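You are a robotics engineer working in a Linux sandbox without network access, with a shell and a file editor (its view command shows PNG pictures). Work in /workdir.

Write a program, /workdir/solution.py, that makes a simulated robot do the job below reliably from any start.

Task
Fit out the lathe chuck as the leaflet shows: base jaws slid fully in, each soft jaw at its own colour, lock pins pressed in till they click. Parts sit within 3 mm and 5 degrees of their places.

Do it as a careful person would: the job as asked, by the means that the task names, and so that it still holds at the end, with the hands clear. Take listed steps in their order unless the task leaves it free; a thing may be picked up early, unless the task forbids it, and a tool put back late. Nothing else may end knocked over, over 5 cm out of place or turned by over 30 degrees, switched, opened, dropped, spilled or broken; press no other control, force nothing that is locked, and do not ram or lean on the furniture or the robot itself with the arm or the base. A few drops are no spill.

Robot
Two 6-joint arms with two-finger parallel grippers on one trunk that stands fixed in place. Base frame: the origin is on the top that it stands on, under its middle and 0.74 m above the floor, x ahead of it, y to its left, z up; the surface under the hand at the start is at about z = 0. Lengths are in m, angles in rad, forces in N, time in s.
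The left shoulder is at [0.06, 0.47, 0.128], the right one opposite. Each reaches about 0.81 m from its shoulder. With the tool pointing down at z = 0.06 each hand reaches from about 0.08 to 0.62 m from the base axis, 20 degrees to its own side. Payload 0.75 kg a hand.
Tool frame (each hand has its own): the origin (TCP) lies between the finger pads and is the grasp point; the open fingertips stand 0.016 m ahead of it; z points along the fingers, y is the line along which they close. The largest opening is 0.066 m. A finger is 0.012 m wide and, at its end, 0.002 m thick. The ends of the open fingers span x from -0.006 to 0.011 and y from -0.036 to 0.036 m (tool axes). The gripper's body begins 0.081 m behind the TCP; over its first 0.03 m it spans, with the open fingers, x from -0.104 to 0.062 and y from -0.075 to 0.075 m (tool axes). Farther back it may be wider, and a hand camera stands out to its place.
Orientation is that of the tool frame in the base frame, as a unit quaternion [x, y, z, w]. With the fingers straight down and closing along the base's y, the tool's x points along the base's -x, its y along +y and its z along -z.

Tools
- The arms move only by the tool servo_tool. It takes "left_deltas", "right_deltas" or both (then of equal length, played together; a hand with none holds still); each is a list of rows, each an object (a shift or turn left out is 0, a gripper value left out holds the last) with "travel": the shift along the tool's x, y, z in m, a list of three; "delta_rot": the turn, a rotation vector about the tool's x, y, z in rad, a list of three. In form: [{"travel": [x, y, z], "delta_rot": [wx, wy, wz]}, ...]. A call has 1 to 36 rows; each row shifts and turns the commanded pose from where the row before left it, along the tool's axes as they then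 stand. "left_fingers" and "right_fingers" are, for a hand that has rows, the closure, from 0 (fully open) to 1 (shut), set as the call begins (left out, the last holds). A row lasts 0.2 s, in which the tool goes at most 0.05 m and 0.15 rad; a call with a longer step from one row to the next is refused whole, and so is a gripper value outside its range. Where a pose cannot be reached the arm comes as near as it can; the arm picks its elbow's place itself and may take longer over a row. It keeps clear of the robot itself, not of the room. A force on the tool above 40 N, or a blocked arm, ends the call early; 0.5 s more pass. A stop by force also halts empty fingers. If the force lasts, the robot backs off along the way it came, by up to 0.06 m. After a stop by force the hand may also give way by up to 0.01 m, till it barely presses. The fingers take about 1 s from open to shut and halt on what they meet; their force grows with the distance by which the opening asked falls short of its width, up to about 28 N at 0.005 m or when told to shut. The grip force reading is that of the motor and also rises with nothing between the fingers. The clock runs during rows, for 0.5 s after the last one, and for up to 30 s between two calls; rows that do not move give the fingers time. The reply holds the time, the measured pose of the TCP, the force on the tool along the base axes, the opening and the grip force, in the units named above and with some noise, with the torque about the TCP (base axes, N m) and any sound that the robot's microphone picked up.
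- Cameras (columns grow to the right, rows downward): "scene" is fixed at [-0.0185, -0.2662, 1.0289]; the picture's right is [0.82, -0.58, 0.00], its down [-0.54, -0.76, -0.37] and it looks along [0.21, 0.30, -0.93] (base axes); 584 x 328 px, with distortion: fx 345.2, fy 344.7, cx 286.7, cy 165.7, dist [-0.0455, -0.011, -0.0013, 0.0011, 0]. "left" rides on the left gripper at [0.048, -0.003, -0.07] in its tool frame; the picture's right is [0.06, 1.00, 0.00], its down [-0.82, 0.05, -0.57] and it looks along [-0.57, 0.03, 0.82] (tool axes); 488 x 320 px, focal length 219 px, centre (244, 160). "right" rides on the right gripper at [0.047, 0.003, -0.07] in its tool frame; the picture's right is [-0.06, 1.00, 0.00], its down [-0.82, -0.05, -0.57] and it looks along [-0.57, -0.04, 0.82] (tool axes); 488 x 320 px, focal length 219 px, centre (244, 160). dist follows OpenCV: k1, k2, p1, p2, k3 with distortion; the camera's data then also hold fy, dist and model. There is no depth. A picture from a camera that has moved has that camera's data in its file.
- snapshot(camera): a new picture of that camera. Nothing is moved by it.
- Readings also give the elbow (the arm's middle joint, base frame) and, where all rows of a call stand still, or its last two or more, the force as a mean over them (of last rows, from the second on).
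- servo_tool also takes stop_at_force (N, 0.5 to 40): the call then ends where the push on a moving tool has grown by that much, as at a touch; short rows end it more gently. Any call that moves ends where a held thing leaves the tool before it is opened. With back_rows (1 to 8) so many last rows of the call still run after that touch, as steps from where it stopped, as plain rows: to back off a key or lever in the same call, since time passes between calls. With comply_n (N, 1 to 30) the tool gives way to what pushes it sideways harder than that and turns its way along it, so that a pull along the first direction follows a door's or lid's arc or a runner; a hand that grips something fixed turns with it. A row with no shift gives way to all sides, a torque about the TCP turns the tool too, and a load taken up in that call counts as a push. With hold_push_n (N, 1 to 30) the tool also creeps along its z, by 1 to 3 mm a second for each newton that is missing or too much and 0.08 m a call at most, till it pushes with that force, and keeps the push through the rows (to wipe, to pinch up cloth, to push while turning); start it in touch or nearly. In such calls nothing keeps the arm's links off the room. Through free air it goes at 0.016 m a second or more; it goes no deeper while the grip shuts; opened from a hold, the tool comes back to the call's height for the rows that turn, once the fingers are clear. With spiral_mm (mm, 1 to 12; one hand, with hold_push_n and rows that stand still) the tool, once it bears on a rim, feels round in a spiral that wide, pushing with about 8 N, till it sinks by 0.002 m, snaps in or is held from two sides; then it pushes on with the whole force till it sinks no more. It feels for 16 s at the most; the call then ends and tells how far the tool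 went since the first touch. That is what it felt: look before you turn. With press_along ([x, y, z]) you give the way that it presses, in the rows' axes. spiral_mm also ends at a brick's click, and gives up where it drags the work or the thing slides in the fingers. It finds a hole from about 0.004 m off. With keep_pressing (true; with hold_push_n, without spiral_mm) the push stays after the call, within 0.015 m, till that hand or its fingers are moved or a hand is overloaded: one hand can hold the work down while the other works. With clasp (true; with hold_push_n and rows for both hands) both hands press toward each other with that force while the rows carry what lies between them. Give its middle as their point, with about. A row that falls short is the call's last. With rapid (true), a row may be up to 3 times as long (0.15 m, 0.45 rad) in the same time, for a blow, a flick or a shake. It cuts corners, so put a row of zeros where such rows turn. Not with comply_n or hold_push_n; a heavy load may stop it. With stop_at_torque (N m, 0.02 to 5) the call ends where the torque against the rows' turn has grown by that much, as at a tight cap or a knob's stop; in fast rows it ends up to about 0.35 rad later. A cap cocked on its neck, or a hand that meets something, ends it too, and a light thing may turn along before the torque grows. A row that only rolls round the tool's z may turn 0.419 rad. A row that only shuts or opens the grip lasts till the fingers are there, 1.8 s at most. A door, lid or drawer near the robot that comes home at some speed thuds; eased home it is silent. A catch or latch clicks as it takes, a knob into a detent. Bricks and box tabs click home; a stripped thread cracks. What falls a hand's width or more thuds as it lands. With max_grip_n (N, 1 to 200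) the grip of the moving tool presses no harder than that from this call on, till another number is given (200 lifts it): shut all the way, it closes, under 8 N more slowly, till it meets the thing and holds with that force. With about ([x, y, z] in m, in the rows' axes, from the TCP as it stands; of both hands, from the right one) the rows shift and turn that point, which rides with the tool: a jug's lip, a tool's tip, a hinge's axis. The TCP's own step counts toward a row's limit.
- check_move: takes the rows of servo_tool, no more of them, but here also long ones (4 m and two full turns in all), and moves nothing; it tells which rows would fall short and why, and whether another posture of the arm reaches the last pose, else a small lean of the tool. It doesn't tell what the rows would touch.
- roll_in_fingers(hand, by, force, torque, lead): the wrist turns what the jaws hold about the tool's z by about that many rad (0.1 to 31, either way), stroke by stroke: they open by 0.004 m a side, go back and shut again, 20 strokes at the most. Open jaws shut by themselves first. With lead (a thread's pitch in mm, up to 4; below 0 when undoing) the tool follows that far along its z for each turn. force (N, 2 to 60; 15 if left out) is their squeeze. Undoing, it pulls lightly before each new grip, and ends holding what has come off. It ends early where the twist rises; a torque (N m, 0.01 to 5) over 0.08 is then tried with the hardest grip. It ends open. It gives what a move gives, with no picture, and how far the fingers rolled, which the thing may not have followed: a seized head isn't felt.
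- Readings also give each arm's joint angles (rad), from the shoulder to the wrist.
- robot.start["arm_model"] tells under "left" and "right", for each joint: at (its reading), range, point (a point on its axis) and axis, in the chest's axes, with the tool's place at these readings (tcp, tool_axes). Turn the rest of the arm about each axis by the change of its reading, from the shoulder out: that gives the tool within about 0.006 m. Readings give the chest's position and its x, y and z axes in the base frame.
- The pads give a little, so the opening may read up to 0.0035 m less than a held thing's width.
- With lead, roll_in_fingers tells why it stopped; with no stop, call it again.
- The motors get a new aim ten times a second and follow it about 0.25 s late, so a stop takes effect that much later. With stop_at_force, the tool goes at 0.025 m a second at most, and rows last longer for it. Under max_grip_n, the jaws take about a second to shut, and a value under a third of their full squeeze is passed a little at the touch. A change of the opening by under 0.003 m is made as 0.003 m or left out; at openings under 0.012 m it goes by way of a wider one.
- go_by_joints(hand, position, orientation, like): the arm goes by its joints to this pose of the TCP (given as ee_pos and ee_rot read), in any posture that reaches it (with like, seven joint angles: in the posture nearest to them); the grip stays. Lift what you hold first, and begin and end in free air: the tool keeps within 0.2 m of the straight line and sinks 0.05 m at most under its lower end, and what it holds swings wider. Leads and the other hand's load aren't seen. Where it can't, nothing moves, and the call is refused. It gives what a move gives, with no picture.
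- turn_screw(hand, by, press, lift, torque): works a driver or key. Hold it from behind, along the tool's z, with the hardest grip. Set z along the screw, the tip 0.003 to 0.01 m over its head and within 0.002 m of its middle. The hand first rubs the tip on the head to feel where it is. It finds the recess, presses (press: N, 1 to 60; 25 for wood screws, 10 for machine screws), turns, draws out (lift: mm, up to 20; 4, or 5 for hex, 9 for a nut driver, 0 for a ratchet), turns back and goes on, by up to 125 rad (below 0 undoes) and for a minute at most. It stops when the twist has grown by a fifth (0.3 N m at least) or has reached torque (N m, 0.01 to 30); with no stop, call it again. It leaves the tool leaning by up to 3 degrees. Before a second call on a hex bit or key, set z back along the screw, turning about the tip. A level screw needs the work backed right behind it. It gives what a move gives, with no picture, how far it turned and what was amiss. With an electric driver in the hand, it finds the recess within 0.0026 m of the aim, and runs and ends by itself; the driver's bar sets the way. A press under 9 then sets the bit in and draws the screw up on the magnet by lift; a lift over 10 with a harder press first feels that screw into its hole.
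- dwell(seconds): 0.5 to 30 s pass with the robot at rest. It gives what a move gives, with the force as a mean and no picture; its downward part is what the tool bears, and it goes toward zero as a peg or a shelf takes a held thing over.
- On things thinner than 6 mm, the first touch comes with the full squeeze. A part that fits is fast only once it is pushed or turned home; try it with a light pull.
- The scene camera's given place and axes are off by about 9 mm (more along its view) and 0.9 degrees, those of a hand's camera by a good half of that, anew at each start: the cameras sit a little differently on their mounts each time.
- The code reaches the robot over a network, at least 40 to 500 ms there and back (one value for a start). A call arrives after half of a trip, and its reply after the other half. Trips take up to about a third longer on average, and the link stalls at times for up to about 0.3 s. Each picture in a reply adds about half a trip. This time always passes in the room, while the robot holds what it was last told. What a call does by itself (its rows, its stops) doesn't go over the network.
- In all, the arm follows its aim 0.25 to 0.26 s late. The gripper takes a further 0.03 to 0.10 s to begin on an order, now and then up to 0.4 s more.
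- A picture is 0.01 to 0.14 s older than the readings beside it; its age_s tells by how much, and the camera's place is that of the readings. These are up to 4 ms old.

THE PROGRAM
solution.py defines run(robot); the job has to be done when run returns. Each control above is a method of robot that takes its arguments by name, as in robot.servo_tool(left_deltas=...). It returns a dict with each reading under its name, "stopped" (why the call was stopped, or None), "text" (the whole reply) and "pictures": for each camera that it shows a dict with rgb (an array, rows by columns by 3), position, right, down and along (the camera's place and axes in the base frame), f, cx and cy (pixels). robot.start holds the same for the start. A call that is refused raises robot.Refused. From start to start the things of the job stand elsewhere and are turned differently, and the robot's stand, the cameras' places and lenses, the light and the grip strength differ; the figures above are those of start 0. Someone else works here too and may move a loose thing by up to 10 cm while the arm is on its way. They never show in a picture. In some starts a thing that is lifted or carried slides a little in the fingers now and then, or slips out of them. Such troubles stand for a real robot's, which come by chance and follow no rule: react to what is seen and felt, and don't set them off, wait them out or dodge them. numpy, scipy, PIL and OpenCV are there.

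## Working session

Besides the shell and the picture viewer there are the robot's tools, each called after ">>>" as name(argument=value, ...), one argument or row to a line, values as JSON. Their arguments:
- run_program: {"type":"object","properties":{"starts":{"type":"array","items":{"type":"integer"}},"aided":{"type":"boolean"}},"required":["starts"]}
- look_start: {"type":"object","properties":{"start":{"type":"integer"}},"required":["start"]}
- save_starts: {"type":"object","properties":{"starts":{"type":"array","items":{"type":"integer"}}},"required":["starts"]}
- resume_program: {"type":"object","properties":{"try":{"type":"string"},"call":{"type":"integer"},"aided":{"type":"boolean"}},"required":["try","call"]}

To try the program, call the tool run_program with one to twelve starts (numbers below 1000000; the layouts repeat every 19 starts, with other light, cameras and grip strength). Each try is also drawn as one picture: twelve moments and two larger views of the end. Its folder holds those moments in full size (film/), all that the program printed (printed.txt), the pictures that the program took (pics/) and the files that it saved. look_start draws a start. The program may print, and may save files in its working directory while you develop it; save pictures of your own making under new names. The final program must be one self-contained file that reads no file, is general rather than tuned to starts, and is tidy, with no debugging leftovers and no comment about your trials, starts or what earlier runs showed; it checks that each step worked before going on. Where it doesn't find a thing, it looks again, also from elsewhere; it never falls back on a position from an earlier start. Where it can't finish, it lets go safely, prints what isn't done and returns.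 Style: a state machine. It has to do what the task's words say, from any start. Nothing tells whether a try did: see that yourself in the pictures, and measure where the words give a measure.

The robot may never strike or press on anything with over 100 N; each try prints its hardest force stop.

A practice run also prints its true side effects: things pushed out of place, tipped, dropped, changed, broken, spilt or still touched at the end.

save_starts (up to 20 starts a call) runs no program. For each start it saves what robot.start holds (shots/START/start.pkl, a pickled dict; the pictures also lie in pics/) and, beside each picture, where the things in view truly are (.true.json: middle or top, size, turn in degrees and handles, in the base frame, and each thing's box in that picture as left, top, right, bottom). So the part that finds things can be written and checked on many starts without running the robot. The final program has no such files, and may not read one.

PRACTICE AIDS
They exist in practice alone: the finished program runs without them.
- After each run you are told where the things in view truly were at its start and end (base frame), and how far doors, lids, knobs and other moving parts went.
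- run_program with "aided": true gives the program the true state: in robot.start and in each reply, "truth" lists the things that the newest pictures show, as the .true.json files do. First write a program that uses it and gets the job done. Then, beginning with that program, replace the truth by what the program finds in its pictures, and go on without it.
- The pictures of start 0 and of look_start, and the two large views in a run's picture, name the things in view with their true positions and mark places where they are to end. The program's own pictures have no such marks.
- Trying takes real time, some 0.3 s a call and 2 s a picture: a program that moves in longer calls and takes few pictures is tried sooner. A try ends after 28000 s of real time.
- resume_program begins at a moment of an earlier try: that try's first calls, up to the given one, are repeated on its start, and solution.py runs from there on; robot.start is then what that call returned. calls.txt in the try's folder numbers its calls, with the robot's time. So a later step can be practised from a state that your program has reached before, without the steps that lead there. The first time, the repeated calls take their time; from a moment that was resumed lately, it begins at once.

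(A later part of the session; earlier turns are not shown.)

```bash
cd /workdir && ls && wc -l src/*.py dev/* && cat dev/mk.sh && cat dev/log.py
```

```text
__pycache__
dev
pics
runs
shots
solution.py
src
start0
view
    88 src/a_head.py
   257 src/b_shape.py
   197 src/c_arm.py
   239 src/d_view.py
   111 src/e_cell.py
   170 src/f_part.py
   341 src/g_find.py
   257 src/h_plan.py
   171 src/i_place.py
   446 src/j_job.py
    19 src/k_run.py
    78 dev/base0.py
    23 dev/c1.py
     3 dev/cal0.pkl
    14 dev/cam.py
     4 dev/chuck0.pkl
     3 dev/chuck1.pkl
    11 dev/crop.py
    19 dev/e1.py
    40 dev/e2.py
    16 dev/e3.py
    17 dev/e4.py
    16 dev/e5.py
     4 dev/ed.py
   160 dev/geo.py
    11 dev/lmont.py
   109 dev/log.py
    26 dev/m1.py
    35 dev/m2.py
     6 dev/mk.sh
    14 dev/mont.py
    10 dev/mont2.py
     1 dev/mount0.pkl
    19 dev/mv.py
    65 dev/off.py
    24 dev/p1.py
    22 dev/p2.py
     7 dev/parts1.pkl
     7 dev/q1.py
    16 dev/q2.py
    18 dev/q3.py
    12 dev/q4.py
    10 dev/q5.py
    36 dev/q6.py
    11 dev/q7.py
     0 dev/ref.pkl
    16 dev/st.py
     9 dev/t.py
    15 dev/t1.py
     3 dev/v.py
  3206 total
#!/bin/bash
# dev build: mk.sh [state|-] [extra drive args]
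cd /workdir
R=None; if [ -n "$1" ] && [ "$1" != - ]; then R="'/workdir/runs/$1.pkl'"; fi
( cat src/*.py dev/log.py; echo; echo "def run(robot):"; echo "    drive(robot,$R,$2)" ) > solution.py
python3 -m py_compile solution.py


import pickle, time, sys
np.set_printoptions(precision=1, suppress=True, linewidth=190)
LIMIT=6; LOG=[]; TAG=['']; CALLS=[0]; VERB=[1]
class Counting:
    def __init__(s,r): s.r=r; s.start=r.start; s.Refused=r.Refused
    def __getattr__(s,n):
        f=getattr(s.r,n)
        def g(**k):
            rep=f(**k); CALLS[0]+=1
            extra=[l for l in rep['text'].split('\n') if l and not l.startswith(('left_','right_','chest','clock','left joints','right joints'))] if n!='snapshot' else []
            extra=[l for l in extra if not l.startswith('stops so far')]
            if extra: print('      #',CALLS[0],' '.join(extra)[:260])
            if n!='snapshot': pickle.dump((CALLS[0],k,{a:b for a,b in rep.items() if a not in('pictures','truth')},{a.hand:(a.aim.copy(),a.offsets.copy()) for a in JOB[0].arms}),open('moves.pkl','ab'))
            return rep
        return g
def look(self,arm):
    rep=self.robot.snapshot(camera=arm.hand); pic=rep['pictures'][arm.hand]
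    e=dict(i=len(LOG),tag=TAG[0],hand=arm.hand,pic=pic,reading=arm.reading.copy(),opening=arm.opening,offsets=arm.offsets.copy(),mount=arm.mount.copy(),truth=rep.get('truth'),clock=arm.reply['clock'],
           load=arm.load and arm.load.name,hold=None if arm.hold is None else arm.hold.copy(),chuck=self.chuck.pose,slots=self.slots,parts=[(p.name,None if p.pose is None else p.pose.copy(),p.seat and p.seat.name) for p in self.parts],leaflet=self.leaflet.pose,call=CALLS[0],
           seat=self.seat and self.seat.name,part=self.part and self.parts.index(self.part))
    LOG.append(e); pickle.dump(e,open('views.pkl','ab'))
    v=View(arm,pic); v.i=e['i']; return v
Workplace.look=look
ARMKEYS=('offsets','mount','finger_mount','aim','doubt')
def dump(J):
    d=dict(arms=[{k:copy.deepcopy(getattr(a,k)) for k in ARMKEYS} for a in J.arms],chuck=J.chuck.pose,slots=J.slots,leaflet=J.leaflet.pose,
           parts=[(p.pose,p.sharpness,p.seat and p.seat.name) for p in J.parts],places=[p.last_place for p in J.parts],fallen=[p.fallen for p in J.parts],done=[(s.done,s.clicked) for st in J.steps for s in st],last=[{k:v for k,v in a.reply.items() if k!='pictures'} for a in J.arms])
    pickle.dump(d,open(f'state{CALLS[0]}.pkl','wb'))
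def restore(J,d):
    for a,v in zip(J.arms,d['arms']): a.__dict__.update(v)
    J.chuck.pose,J.slots,J.leaflet.pose=d['chuck'],d['slots'],d['leaflet']; J.steps=chuck_seats(J.chuck.pose,J.slots); seats=[s for st in J.steps for s in st]
    for s,dn in zip(seats,d['done']): s.done,s.clicked=dn if type(dn)==tuple else (dn,False); s.checked=s.done
    for p,pl in zip(J.parts,d.get('places',[])): p.last_place=pl
    for p,f in zip(J.parts,d.get('fallen',[])): p.fallen=f
    for p,(T,sh,sn) in zip(J.parts,d['parts']):
        p.pose,p.sharpness=T,sh
        if sn: p.seat=[s for s in seats if s.name==sn][0]; p.seat.part=p
S1=spreads(1,1)
def pitch_of(T): return np.degrees(np.arctan2(T[2,0],-T[2,2]))
_sl=Job.sight_load
def sight_load(self):
    h=self.arm.hold; r=_sl(self); g=self.move.put.goal
    print('    sight',len(LOG)-1,'hold',pose_step(inv(h)@self.arm.hold)/S1,'drift',(pose_step(inv(g)@self.drift@g)/S1)[:3]); return r
Job.sight_load=sight_load
_judge=Job.judge
def judge(self,view,seat,drift,*h):
    r=_judge(self,view,seat,drift,*h); print('    judge',len(LOG)-1,seat.name,r,carry(inv(seat.pose),seat.part.pose[:3,3])/MM if r else '',seat.done); return r
Job.judge=judge
_follow=Arm.follow; JOB=[None]
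def follow(self,path,opening=None,free=True,**k):
    T0=self.tool; r=_follow(self,path,opening,free,**k); J=JOB[0]
    m=(self.tool[:3,3]-forward(self.hand,path[-1])[:3,3])/MM
    if free and r and norm(m)>9: print('    BIG MISS',CALLS[0],m,'q',np.degrees(path[-1]),'err',np.degrees(self.joints-path[-1]))
    if not free:
        want=forward(self.hand,path[-1]); seat=J.move.put.seat if J.move else J.seat
        at=carry(inv(J.drift@seat.pose),(self.tool@self.hold)[:3,3] if TAG[0]!='press' else carry(self.tool,[0.0035,0,0.016])-[0,0,PIN_HEAD])
        print('    push',CALLS[0],'from',carry(inv(J.drift@seat.pose),(T0@self.hold)[:3,3])/MM if TAG[0]=='insert' else '','at',at/MM,'miss',(self.tool[:3,3]-want[:3,3])/MM,'F',np.array(self.reply[self.hand+'_ft_force']),'w %.1f'%(self.opening/MM))
    return r
Arm.follow=follow
_locate=locate
def locate(views,kind,place,reach,others,expected):
    t0=time.process_time(); r=_locate(views,kind,place,reach,others,expected)
    pickle.dump(dict(views=[v.i for v in views],kind=kind.name,place=place,reach=reach,others=[(o.name,o.pose) for o in others],expected=expected,result=r),open('locates.pkl','ab'))
    print('    locate',kind.name,[v.i for v in views],place/MM,reach/MM,'->',None if r is None else (r[:3,3]/MM,'up',r[2,:3]),'cpu %.1f'%(time.process_time()-t0)); return r
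TORTURE=[0,0]; _travel=Workplace.travel; RNG=[None]
def travel(self,arm,joints,opening=None):
    seat=self.seat
    if arm.load and TORTURE[0] and self.move.put.seat is seat and not hasattr(seat,'tortured'):
        seat.tortured=True
        if RNG[0].random()<TORTURE[0]:
            load=carry(arm.hold,np.vstack([arm.load.corners,arm.load.shape.points[::6]])); path=find_path(arm.hand,arm.joints,joints,arm.opening,self.obstacles(arm.load),load)
            if path:
                r=np.array([norm(((forward(arm.hand,q)@arm.hold)[:3,3]-self.chuck.pose[:3,3])[:2]) for q in path]); ok=np.flatnonzero(r<TORTURE[1]) if (r<TORTURE[1]).any() else np.arange(len(path))
                k=max(1,int(RNG[0].choice(ok))-3); arm.follow(path[:k]); print('    TORTURE at r %.0f'%(r[min(k+3,len(r)-1)]/MM))
                rest=path[k:k+4] or path[-1:]
                try: arm.follow(rest,min(arm.opening+0.02,0.066))
                except Setback: pass
                arm.set_opening(0); raise Setback('torture')
    return _travel(self,arm,joints,opening)
Workplace.travel=travel
def drive(robot,resume=None,torture=(0,0),limit=10):
    TORTURE[:]=torture; RNG[0]=np.random.default_rng(int(abs(robot.start['left_ee_pos'][0]*1e5+robot.start['right_ee_pos'][1]*3e5))); LIMIT=limit
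    if resume:
        robot.start['pictures']={h:dict(position=[0,0,0],right=[1,0,0],down=[0,1,0],along=[0,0,1]) for h in SHOULDER}
        d=pickle.load(open(resume,'rb')); CALLS[0]=int(resume.split('state')[-1][:-4])
        robot.start.update({k:v for k,v in max(d['last'],key=lambda r:r['clock']).items() if k not in robot.start})
    J=JOB[0]=Job(Counting(robot)); state=J.get_bearings; notes=[]; out=sys.stdout; sys.stdout=open('log.txt','w',buffering=1)
    if resume: restore(J,d); state=J.choose
    try:
      while state:
        TAG[0]=state.__name__; t0=time.process_time(); now=lambda:f"{CALLS[0]} v{len(LOG)} t={max(a.reply['clock'] for a in J.arms):.0f}"
        if TAG[0]=='choose': dump(J)
        if TAG[0] in ('search','press','push_home','inspect','recover','finish','nudge','look_closely'): print(now(),TAG[0],J.seat and J.seat.name,'|',J.part and J.part.name)
        if TAG[0] in ('search','push_home','nudge'): notes.append(TAG[0])
        try: nxt=state()
        except (Setback,robot.Refused) as e:
            print(now(),'SETBACK in',TAG[0],str(e)[:110]); notes.append(f'[{CALLS[0]} {TAG[0]}: {e}]'.replace('the ','').replace('arm was stopped: stopped in ','').replace('held thing left tool','DROP')[:70]); nxt=J.recover
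            if J.seat: J.seat.setbacks+=1
            if sum(n[0]=='[' for n in notes)>LIMIT: break
        if TAG[0]=='choose' and nxt and nxt.__name__=='approach':
            m=J.move; print(f"{now()} {J.seat.name}{'' if m.put.seat is J.seat else ' RELAY'}: {m.take.arm.hand} cost {m.cost:.1f} {m.take.cost:.1f}+{m.put.cost:.1f} pitch {-pitch_of(m.take.start@inv(m.take.hold.pose)):.0f}>{-pitch_of(m.put.goal@inv(m.take.hold.pose)):.0f} cpu {time.process_time()-t0:.1f}")
            if m.put.seat is not J.seat: notes.append('relay')
        if TAG[0]=='grasp': a=J.arm; print('    grasp w %.1f'%(a.opening/MM),pose_step(a.hold@inv(J.move.take.hold.pose))/S1)
        state=nxt
        if notes.count('search')>LIMIT+4 or len(notes)>4*LIMIT: break
    finally:
        sys.stdout=out; print(''.join('+' if s.done else '-' for st in J.steps for s in st),*notes)
```

```bash
cd /workdir && cat src/a_head.py src/b_shape.py src/c_arm.py
```

```text
"""Fits out the lathe chuck: work stop, base jaws, soft jaws and lock pins, in the leaflet's order."""
import collections
import copy
import functools
import itertools

import cv2
import numpy as np
from scipy.ndimage import uniform_filter
from scipy.optimize import least_squares
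from scipy.spatial.transform import Rotation

MM = 0.001
DEG = np.pi / 180
UP = np.array([0.0, 0.0, 1.0])
LEVEL = np.array([1.0, 1.0, 0.0])


class Setback(Exception):
    """A step did not come out as planned; the message says how."""


# ---------------------------------------------------------------- poses

def turn(vector):
    return cv2.Rodrigues(np.asarray(vector, float))[0]


def turn_vector(matrix):
    sine = np.array([matrix[2, 1] - matrix[1, 2], matrix[0, 2] - matrix[2, 0], matrix[1, 0] - matrix[0, 1]]) / 2
    cosine = (np.trace(matrix) - 1) / 2
    if cosine < -0.9:
        return Rotation.from_matrix(matrix).as_rotvec()
    return unit(sine) * np.arctan2(norm(sine), cosine)


def rot_x(angle):
    return turn([angle, 0, 0])


def rot_y(angle):
    return turn([0, angle, 0])


def rot_z(angle):
    return turn([0, 0, angle])


def pose(position=(0, 0, 0), rotation=None):
    matrix = np.eye(4)
    matrix[:3, 3] = position
    if rotation is not None:
        matrix[:3, :3] = rotation
    return matrix


def inv(matrix):
    return pose(-matrix[:3, :3].T @ matrix[:3, 3], matrix[:3, :3].T)


def carry(matrix, points):
    return np.asarray(points, float) @ matrix[:3, :3].T + matrix[:3, 3]


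def step_pose(step):
    """The pose that a shift and a rotation vector, six numbers, stand for."""
    return pose(step[:3], turn(step[3:]))


def pose_step(matrix):
    return np.r_[matrix[:3, 3], turn_vector(matrix[:3, :3])]


def heading(matrix):
    return np.arctan2(matrix[1, 0], matrix[0, 0])


def wrap(angle):
    return (angle + np.pi) % (2 * np.pi) - np.pi


def norm(vector):
    return float(np.linalg.norm(vector))


def unit(vector):
    return np.asarray(vector, float) / max(norm(vector), 1e-12)



# ---------------------------------------------------------------- shapes

class Shape:
    """Sample points on a thing's edges, and the convex solids that it is made of. Built in mm, kept in m."""

    def __init__(self, spacing=1.5):
        self.spacing = spacing
        self.points, self.tangents = np.zeros((0, 3)), np.zeros((0, 3))
        self.planes, self.offsets, self.firsts = np.zeros((0, 3)), np.zeros(0), []
        self.rods, self.corners = [], []

    def add(self, points, tangents):
        self.points = np.vstack([self.points, points * MM])
        self.tangents = np.vstack([self.tangents, tangents])

    def shares(self, length, least=1):
        count = max(least, round(length / self.spacing))
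        return (np.arange(count) + 0.5) / count

    def line(self, start, end):
        span = np.subtract(end, start)
        shares = self.shares(norm(span))
        self.add(start + shares[:, None] * span, np.tile(unit(span), (len(shares), 1)))

    def chain(self, outline, z):
        for start, end in zip(outline, outline[1:]):
            self.line([*start, z], [*end, z])

    def arc(self, x, y, z, radius, start=0.0, end=2 * np.pi):
        angle = start + self.shares(radius * (end - start), 8) * (end - start)
        cos, sin, zero = np.cos(angle), np.sin(angle), np.zeros(len(angle))
        self.add(np.c_[x + radius * cos, y + radius * sin, z + zero], np.c_[-sin, cos, zero])

    def solid(self, outline, low, high):
        """A convex upright prism; its outline runs counter-clockwise."""
        outline = np.array(outline, float) * MM
        side = np.roll(outline, -1, 0) - outline
        normals = np.c_[side[:, 1], -side[:, 0]] / np.linalg.norm(side, axis=1)[:, None]
        self.firsts.append(len(self.planes))
        self.planes = np.vstack([self.planes, np.c_[normals, np.zeros(len(outline))], [0, 0, 1], [0, 0, -1]])
        self.offsets = np.r_[self.offsets, (normals * outline).sum(1), high * MM, -low * MM]
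        self.corners.append(np.array([[*corner, z * MM] for corner in outline for z in (low, high)]))

    def block(self, outline, low, high):
        self.solid(outline, low, high)
        for z in (low, high):
            self.chain(outline + outline[:1], z)
        for corner in outline:
            self.line([*corner, low], [*corner, high])

    def rod(self, x, y, radius, low, high):
        """An upright cylinder, whose outline depends on where it is seen from."""
        self.solid(ring(x, y, radius), low, high)
        self.rods.append((np.array([x, y]) * MM, radius * MM, (low + self.shares(high - low) * (high - low)) * MM))

    def edges(self, eye):
        """The edge points that an eye at this place sees, and their directions."""
        points, tangents = [self.points], [self.tangents]
        for centre, radius, heights in self.rods:
            away = eye[:2] - centre
            if norm(away) <= radius:
                continue
            for angle in np.arctan2(away[1], away[0]) + np.array([1, -1]) * np.arccos(radius / norm(away)):
                place = centre + radius * np.array([np.cos(angle), np.sin(angle)])
                points.append(np.c_[np.tile(place, (len(heights), 1)), heights])
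                tangents.append(np.tile([0.0, 0.0, 1.0], (len(heights), 1)))
        points, tangents = np.vstack(points), np.vstack(tangents)
        seen = ~self.hides(eye, points, -0.25 * MM)
        return points[seen], tangents[seen]

    def hides(self, eye, points, grow):
        """Which of the points lie in or behind a solid."""
        if not self.firsts or not len(points):
            return np.zeros(len(points), bool)
        rate = (eye - points) @ self.planes.T
        share = (self.offsets + grow - points @ self.planes.T) / np.where(np.abs(rate) < 1e-12, 1e-12, rate)
        inward = rate <= -1e-12
        enter = np.maximum.reduceat(np.where(inward, share, 0.0), self.firsts, axis=1)
        leave = np.minimum.reduceat(np.where(inward, 1.0, share), self.firsts, axis=1)
        return (np.maximum(enter, 0.0) < np.minimum(leave, 1.0)).any(1)

    def gaps(self, points):
        """How far each point is from the nearest solid, at least."""
        return np.maximum.reduceat(points @ self.planes.T - self.offsets, self.firsts, axis=1).min(1)


def ring(x, y, radius):
    angle = np.arange(20) * np.pi / 10
    return np.c_[x + radius * np.cos(angle), y + radius * np.sin(angle)]


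def turned(outline, angle):
    return [tuple(rot_z(angle)[:2, :2] @ corner) for corner in outline]


def mirrored(half):
    """A counter-clockwise outline from its corners on the +y side, listed from -x to +x."""
    return [(x, -y) for x, y in half] + half[::-1]


# A jaw's frame has x toward its outer end and z up from its foot; the chuck's lies in the middle of its face.
SLOT_ANGLES = (0.0, 120 * DEG, -120 * DEG)
DOT = (62.0, 27.0)
SLOT_DEPTH = 15.9


def chuck_shape():
    shape = Shape(2.5)
    mouth = np.arcsin(16 / 85)
    for angle in SLOT_ANGLES:
        shape.chain(turned([(82, 16), (71.3, 16), (66, 10.86), (24.2, 10.86), (24.2, -10.86), (66, -10.86),
                            (71.3, -16), (82, -16)], angle), 0)
        for side in (1, -1):
            lip = [(24.2, side * 10.86), (66, side * 10.86), (71.3, side * 16), (24.2, side * 16)]
            shape.solid(turned(lip[::side], angle), -8.07, 0)
            shape.chain(turned(lip[:3], angle), -8.07)
            shape.chain(turned([(83.5, side * 16), (24.2, side * 16)], angle), -SLOT_DEPTH)
            shape.arc(*turned([(DOT[0], side * DOT[1])], angle)[0], 0, 6.1)
        shape.arc(*turned([(58, 0)], angle + 60 * DEG)[0], 0, 7.55)
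        start, end = angle + mouth, angle + 120 * DEG - mouth
        shape.arc(0, 0, 0, 83.55, start, end)
        shape.arc(0, 0, -1.65, 85, start, end)
        shape.arc(0, 0, -SLOT_DEPTH, 85, angle - mouth, start)
        rim = [(83.55 * np.cos(step), 83.55 * np.sin(step)) for step in np.linspace(start, end, 10)]
        shape.solid(rim + turned([(24.2, -16)], angle + 120 * DEG) + turned([(24.2, 16)], angle), -SLOT_DEPTH, 0)
    hub = [corner for angle in SLOT_ANGLES for corner in turned([(24.2, -16), (24.2, 16)], angle)]
    shape.solid(hub, -SLOT_DEPTH, 0)
    shape.arc(0, 0, 0, 20.8)
    shape.rod(0, 0, 85, -58.3, -SLOT_DEPTH)
    shape.rod(0, 0, 99.7, -70, -58.3)
    return shape


def stop_shape():
    shape = Shape()
    shape.solid(ring(0, 0, 18.1), 0, 1.4)
    shape.rod(0, 0, 19.5, 1.4, 15.6)
    shape.rod(0, 0, 9.73, 15.6, 43.6)
    for z, radius in ((1.4, 19.5), (15.6, 19.5), (43.6, 9.73)):
        shape.arc(0, 0, z, radius)
    return shape


def base_jaw_shape():
    shape = Shape()
    shape.block(mirrored([(-30, 12.2), (-26.7, 15.5), (30, 15.5)]), 0, 7)
    shape.block(mirrored([(-30, 7.7), (-27.2, 10.53), (30, 10.53)]), 7, 29.8)
    shape.arc(-1.7, 0, 29.8, 4.36)
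    shape.rod(19.1, 0, 4, 29.8, 38.6)
    shape.arc(19.1, 0, 38.6, 4)
    return shape


def soft_jaw_shape():
    shape = Shape()
    nose = mirrored([(-32, 5), (-28.4, 10.2), (-25, 15), (32, 15)])
    shape.block(mirrored([(-16, 15), (32, 15)]), 15.5, 23.8)
    shape.solid(nose, 0, 15.5)
    shape.chain([(-16, 15)] + nose[5:] + nose[:3] + [(-16, -15)], 15.5)
    shape.chain(nose[5:] + nose[:3], 3.8)
    for side in (15, -15):
        shape.line([-25, side, 0], [32, side, 0])
        for x in (-25, 32):
            shape.line([x, side, 0], [x, side, 15.5])
    shape.line([32, -11, 3.8], [32, 11, 3.8])
    for x in (-0.77, 20.5):
        shape.arc(x, 0, 23.8, 4.6)
    return shape


def pin_shape():
    """The pin's frame lies under its head, z toward the head."""
    shape = Shape(1.0)
    shape.rod(0, 0, 7.9, 0, 14.7)
    shape.rod(0, 0, 4, -29.4, 0)
    shape.solid(ring(0, 0, 6.9), 14.7, 15.9)
    shape.solid(ring(0, 0, 2.5), -31.1, -29.4)
    for z, radius in ((0, 7.9), (14.7, 7.9), (15.9, 6.9), (15.9, 3.6), (-29.4, 4), (-31.1, 2.5)):
        shape.arc(0, 0, z, radius)
    return shape


def stand_shape():
    shape = Shape(2.5)
    shape.block(mirrored([(-21.85, 68), (21.85, 68)]), 0, 38.7)
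    for y in (-46, 0, 46):
        shape.arc(0, y, 38.7, 4.5)
    return shape


def leaflet_shape():
    """A tent card; its frame has x away from the robot, y downward and z along the ridge."""
    shape = Shape(8)
    shape.block([(-96.5, 0), (0, -265), (96.5, 0)], -210, 210)
    return shape


def far_bench_shape():
    """The space over the far part of the bench, where things stand that have nothing to do with the job."""
    shape = Shape(100)
    shape.solid(mirrored([(0, 900), (700, 900)]), 0, 220)
    return shape


def post_shape(*stages):
    shape = Shape(10)
    for radius, low, high in stages:
        shape.rod(0, 0, radius, low, high)
    return shape


# ---------------------------------------------------------------- the gripper, in its own frame

FINGER_TIP = np.array([[8.8, 0, 16.0], [-1.7, 0, 16.0]])
FINGER_STAGES = ((16.0, -1.7, 8.8, 0.0, 2.5), (-12.0, -11.2, 14.4, 2.7, 13.1), (-55.0, -31.0, 26.0, 5.0, 24.0))
GRIPPER_BOXES = (((-37, -75, -100), (20, 75, -62)), ((20, -12, -97), (62, 12, -71)),
                 ((-104, -24, -132), (-60, 24, -86)), ((-37, -42, -215), (25, 42, -100)))


def finger_points(opening, side, spacing):
    """Points on the outside of one finger."""
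    stages = np.array(FINGER_STAGES)[::-1]
    points = []
    for z in np.r_[np.arange(16.0, -12, -spacing), np.linspace(-12, -55, 5)]:
        low, high, inner, outer = (np.interp(z, stages[:, 0], stages[:, column]) for column in range(1, 5))
        points += [(x, side * y, z) for x in (low, (low + high) / 2, high) for y in (inner, outer)]
    return np.array(points) * MM + [0, side * opening / 2, 0]


def finger_outline(opening):
    """The fingers' edges that the hand's camera sees against what lies behind them."""
    shape = Shape()
    for side in (1, -1):
        near, far, far_up, near_up = np.vstack([FINGER_TIP, [-11.2, 2.7, -12.0], [14.4, 13.1, -12.0]]) \
            * [1, side, 1] + [0, side * opening / MM / 2, 0]
        shape.line(near, far)
        shape.line(far, far_up)
        shape.line(near, near_up)
    return shape


def body_points():
    points = [(x, y, z) for x, z in ((-88, -81), (-111, -112)) for y in (-24, 0, 24)]
    for low, high in GRIPPER_BOXES:
        axes = [np.linspace(start, end, 2 + (end - start) // 28) for start, end in zip(low, high)]
        points += [point for point in itertools.product(*axes) if np.any(np.equal(point, low) | np.equal(point, high))]
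    return np.array(points) * MM


GRIPPER_BODY = body_points()


@functools.lru_cache(maxsize=None)
def gripper_points(opening_mm):
    return np.vstack([finger_points(opening_mm * MM, side, 4.0) for side in (1, -1)] + [GRIPPER_BODY])


# ---------------------------------------------------------------- the arms

SHOULDER = {"left": np.array([0.06, 0.47, 0.128]), "right": np.array([0.06, -0.47, 0.128])}
UPPER_ARM = np.array([0.0595, 0.0, 0.3])
FOREARM = 0.3
TOOL_LENGTH = 0.2
JOINT_AXES = (2, 1, 1, 2, 1, 2)
JOINT_LOW = np.array([-2.97, -1.70, 0.30, -2.97, -1.75, -2.97])
JOINT_HIGH = np.array([2.97, 1.15, 2.72, 2.97, 2.13, 2.97])
STIFFNESS = np.array([43.0, 265.0, 227.0, 10.4, 37.0, 10.4])
SHOULDER_TORQUE = 10.8
FULL_OPENING = 0.066
DOWN = np.diag([-1.0, 1.0, -1.0])


def links(hand, joints):
    """The frame of each joint, from the shoulder out, and last that of the tool."""
    frame, frames = pose(SHOULDER[hand]), []
    shifts = (0, 0, UPPER_ARM, 0, (0, 0, FOREARM), 0)
    for axis, shift, angle in zip(JOINT_AXES, shifts, joints):
        frame = frame @ pose(shift, turn(np.eye(3)[axis] * angle))
        frames.append(frame)
    return frames + [frame @ pose((0, 0, TOOL_LENGTH))]


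def forward(hand, joints):
    return links(hand, joints)[-1]


def jacobian(hand, joints):
    *frames, tool = links(hand, joints)
    axes = np.array([frame[:3, axis] for frame, axis in zip(frames, JOINT_AXES)])
    levers = tool[:3, 3] - np.array([frame[:3, 3] for frame in frames])
    return np.c_[np.cross(axes, levers), axes].T


def inverse(hand, tool):
    """The joint angles, elbow up, that bring the tool to this pose; None where it is out of reach."""
    wrist = tool[:3, 3] - TOOL_LENGTH * tool[:3, 2] - SHOULDER[hand]
    upper, skew = norm(UPPER_ARM), np.arctan2(UPPER_ARM[0], UPPER_ARM[2])
    cosine = (wrist @ wrist - upper ** 2 - FOREARM ** 2) / (2 * upper * FOREARM)
    if abs(cosine) >= 1:
        return None
    bend = np.arccos(cosine)
    lean = np.arctan2(norm(wrist[:2]), wrist[2]) - np.arctan2(FOREARM * np.sin(bend), upper + FOREARM * cosine)
    waist = np.arctan2(wrist[1], wrist[0])
    rest = (rot_z(waist) @ rot_y(lean + bend)).T @ tool[:3, :3]
    return np.array([waist, lean - skew, bend + skew, np.arctan2(rest[1, 2], rest[0, 2]),
                     np.arccos(np.clip(rest[2, 2], -1, 1)), np.arctan2(rest[2, 1], -rest[2, 0])])


def burden(hand, joints, mass):
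    """The share of the shoulder's strength that the arm's own weight and a load take up."""
    outward = rot_z(joints[0])[:, 0]
    elbow, _, wrist, _, tool = (np.array([frame[:3, 3] for frame in links(hand, joints)[2:]]) - SHOULDER[hand]) @ outward
    return 9.81 * (0.8 * elbow + 0.77 * wrist + (0.4 + mass) * tool) / SHOULDER_TORQUE


def facing(yaw, pitch=0.0):
    """Fingers down, the camera looking toward yaw; a pitch swings the fingertips that way."""
    return rot_z(yaw) @ rot_y(-pitch) @ DOWN


def allowed(joints):
    """Inside the joints' ranges, and away from the stretched wrist."""
    return joints is not None and np.all((joints > JOINT_LOW) & (joints < JOINT_HIGH)) and joints[4] > 0.3


def shifted(frame, shift):
    return pose(shift) @ frame


def camera_pose(picture):
    left, _, right = np.linalg.svd(np.array([picture["right"], picture["down"], picture["along"]]).T)
    return pose(picture["position"], left @ right)


class Arm:
    """One arm. Its joints lag within a band of slack around their aim, which every move allows for."""

    def __init__(self, robot, hand):
        self.robot, self.hand = robot, hand
        self.side = 1 if hand == "left" else -1
        self.offsets = np.zeros(6)
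        self.read(robot.start)
        self.mount = self.finger_mount = inv(self.tool) @ camera_pose(robot.start["pictures"][hand])
        self.aim, self.doubt = self.reading.copy(), (0.3 * DEG) ** 2
        self.load = self.hold = None
        self.clicks, self.failures = 0, []

    @property
    def joints(self):
        return self.reading + self.offsets

    @property
    def tool(self):
        return forward(self.hand, self.joints)

    def read(self, reply):
        """Takes the joint angles from a reply, sharpened by the tool's pose, which has more digits."""
        signs = np.array([-self.side, 1, 1, -self.side, 1, -self.side])
        joints = np.array(reply[self.hand + "_joint angles"])[[0, 1, 3, 4, 5, 6]] * signs
        tool = forward(self.hand, joints)
        rotation = Rotation.from_quat(reply[self.hand + "_ee_rot"]).as_matrix()
        miss = np.r_[reply[self.hand + "_ee_pos"] - tool[:3, 3], turn_vector(rotation @ tool[:3, :3].T)]
        weights = 1 / np.repeat([0.12 * MM, 0.001], 3)
        system = np.vstack([jacobian(self.hand, joints) * weights[:, None], np.eye(6) / 0.0005])
        self.reading = joints + np.linalg.lstsq(system, np.r_[miss * weights, np.zeros(6)], rcond=None)[0]
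        self.opening = reply[self.hand + "_gripper_width"]
        self.reply = reply

    def rows(self, aims):
        """Rows of servo_tool that lead the command through these joint angles."""
        rows = []
        for aim in aims:
            whole = pose_step(inv(forward(self.hand, self.aim)) @ forward(self.hand, aim))
            count = 1 + int(max(norm(whole[:3]) / 0.045, norm(whole[3:]) / 0.135))
            poses = [forward(self.hand, between) for between in np.linspace(self.aim, aim, count + 1)]
            for before, after in zip(poses, poses[1:]):
                step = pose_step(inv(before) @ after)
                rows.append({"travel": step[:3].tolist(), "delta_rot": step[3:].tolist()})
            self.aim = np.array(aim)
        return rows

    def send(self, aims, opening=None, **options):
        """Plays the aims, and tells whether all of them were played. Only a touch that was asked for may end them."""
        rows = self.rows(aims)
        if opening is not None:
            options[self.hand + "_fingers"] = float(np.clip(1 - opening / FULL_OPENING, 0, 1))
        for first in range(0, len(rows), 36):
            self.read(self.robot.servo_tool(**{self.hand + "_deltas": rows[first:first + 36]}, **options))
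            self.clicks += any(sound in self.reply["text"] for sound in ("click", "snap"))
            if self.reply["stopped"]:
                self.aim, self.doubt = self.reading.copy(), (0.5 * DEG) ** 2
                if "as was asked" not in self.reply["text"]:
                    raise Setback("the %s arm was stopped: %s" % (self.hand, self.reply["stopped"]))
                return False
        return True

    def slack(self, joints):
        radius = norm((links(self.hand, joints)[4][:3, 3] - SHOULDER[self.hand])[:2])
        return np.array([0.11, max(1.62 * radius, 0.35), 0.45, 0.16, 0.13, 0.16]) * DEG

    def aim_for(self, joints):
        """The aim that holds the arm at these joint angles: the shoulder sags under its burden."""
        share = burden(self.hand, joints, self.load.kind.mass if self.load else 0.0)
        return joints - self.offsets - np.eye(6)[1] * 1.9 * DEG * share ** 2

    def follow(self, path, opening=None, free=True, **options):
        """Goes along a path of joint angles. In free air, what is left over at its end tells where the aim really is."""
        path = np.vstack([self.joints, path])
        index = np.arange(1, len(path))
        trend = path[np.minimum(index + 1, len(path) - 1)] - path[np.maximum(index - 2, 0)]
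        leads = np.clip(trend / (0.08 * DEG), -1, 1) * [self.slack(joints) for joints in path[1:]]
        aims = np.array([self.aim_for(joints) for joints in path[1:]])
        done = self.send([*(aims + leads), aims[-1] + leads[-1], aims[-1]], opening, **options)
        self.doubt += (0.04 * DEG) ** 2 + (0.008 * min(np.abs(path[-1] - path[0]).max(), 1.0)) ** 2
        if done and free:
            miss, gain = self.joints - path[-1], self.doubt / (self.doubt + (0.15 * DEG) ** 2)
            stuck = (np.abs(miss) > 0.2 * DEG) & (np.abs(self.joints - path[0]) < 0.3 * np.abs(path[-1] - path[0]))
            self.aim += np.where(stuck, 0.9, gain) * miss
            self.doubt *= 1 - gain
        return done

    def line_path(self, start, goal, step):
        shift, twist = goal[:3, 3] - start[:3, 3], turn_vector(start[:3, :3].T @ goal[:3, :3])
        count = 1 + int(max(norm(shift), 0.15 * norm(twist)) / step)
        path = [inverse(self.hand, pose(start[:3, 3] + share * shift, start[:3, :3] @ turn(share * twist)))
                for share in np.arange(1, count + 1) / count]
        return [joints for joints in path if joints is not None] or [self.joints]

    def line(self, goal, step=12 * MM, **options):
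        """Takes the tool straight to a pose, by so much a row."""
        return self.follow(self.line_path(self.tool, goal, step), **options)

    def settle(self, goal, within, tries=4):
        """Corrects until the tool is that near to the pose."""
        for _ in range(tries):
            miss = pose_step(inv(goal) @ self.tool)
            if norm(miss[:3]) < within and norm(miss[3:]) < 10 * within:
                return
            self.line(goal)

    def push(self, goal, force, step, **options):
        """Goes straight to a pose, then leans on what is there with a force: the joints act as springs."""
        path = self.line_path(self.tool, goal, step)
        rates = jacobian(self.hand, path[-1])[:3]
        wind_up = rates.T @ force / STIFFNESS
        count = 1 + int(norm(rates @ wind_up) / step)
        return self.follow(path + [path[-1] + wind_up * (index + 1) / count for index in range(count)], free=False, **options)

    def set_opening(self, opening):
        """Opens or shuts the fingers, with the arm at ease where it is."""
        self.send([self.aim_for(self.joints)] * 5, opening)
        self.doubt += (0.2 * DEG) ** 2
```

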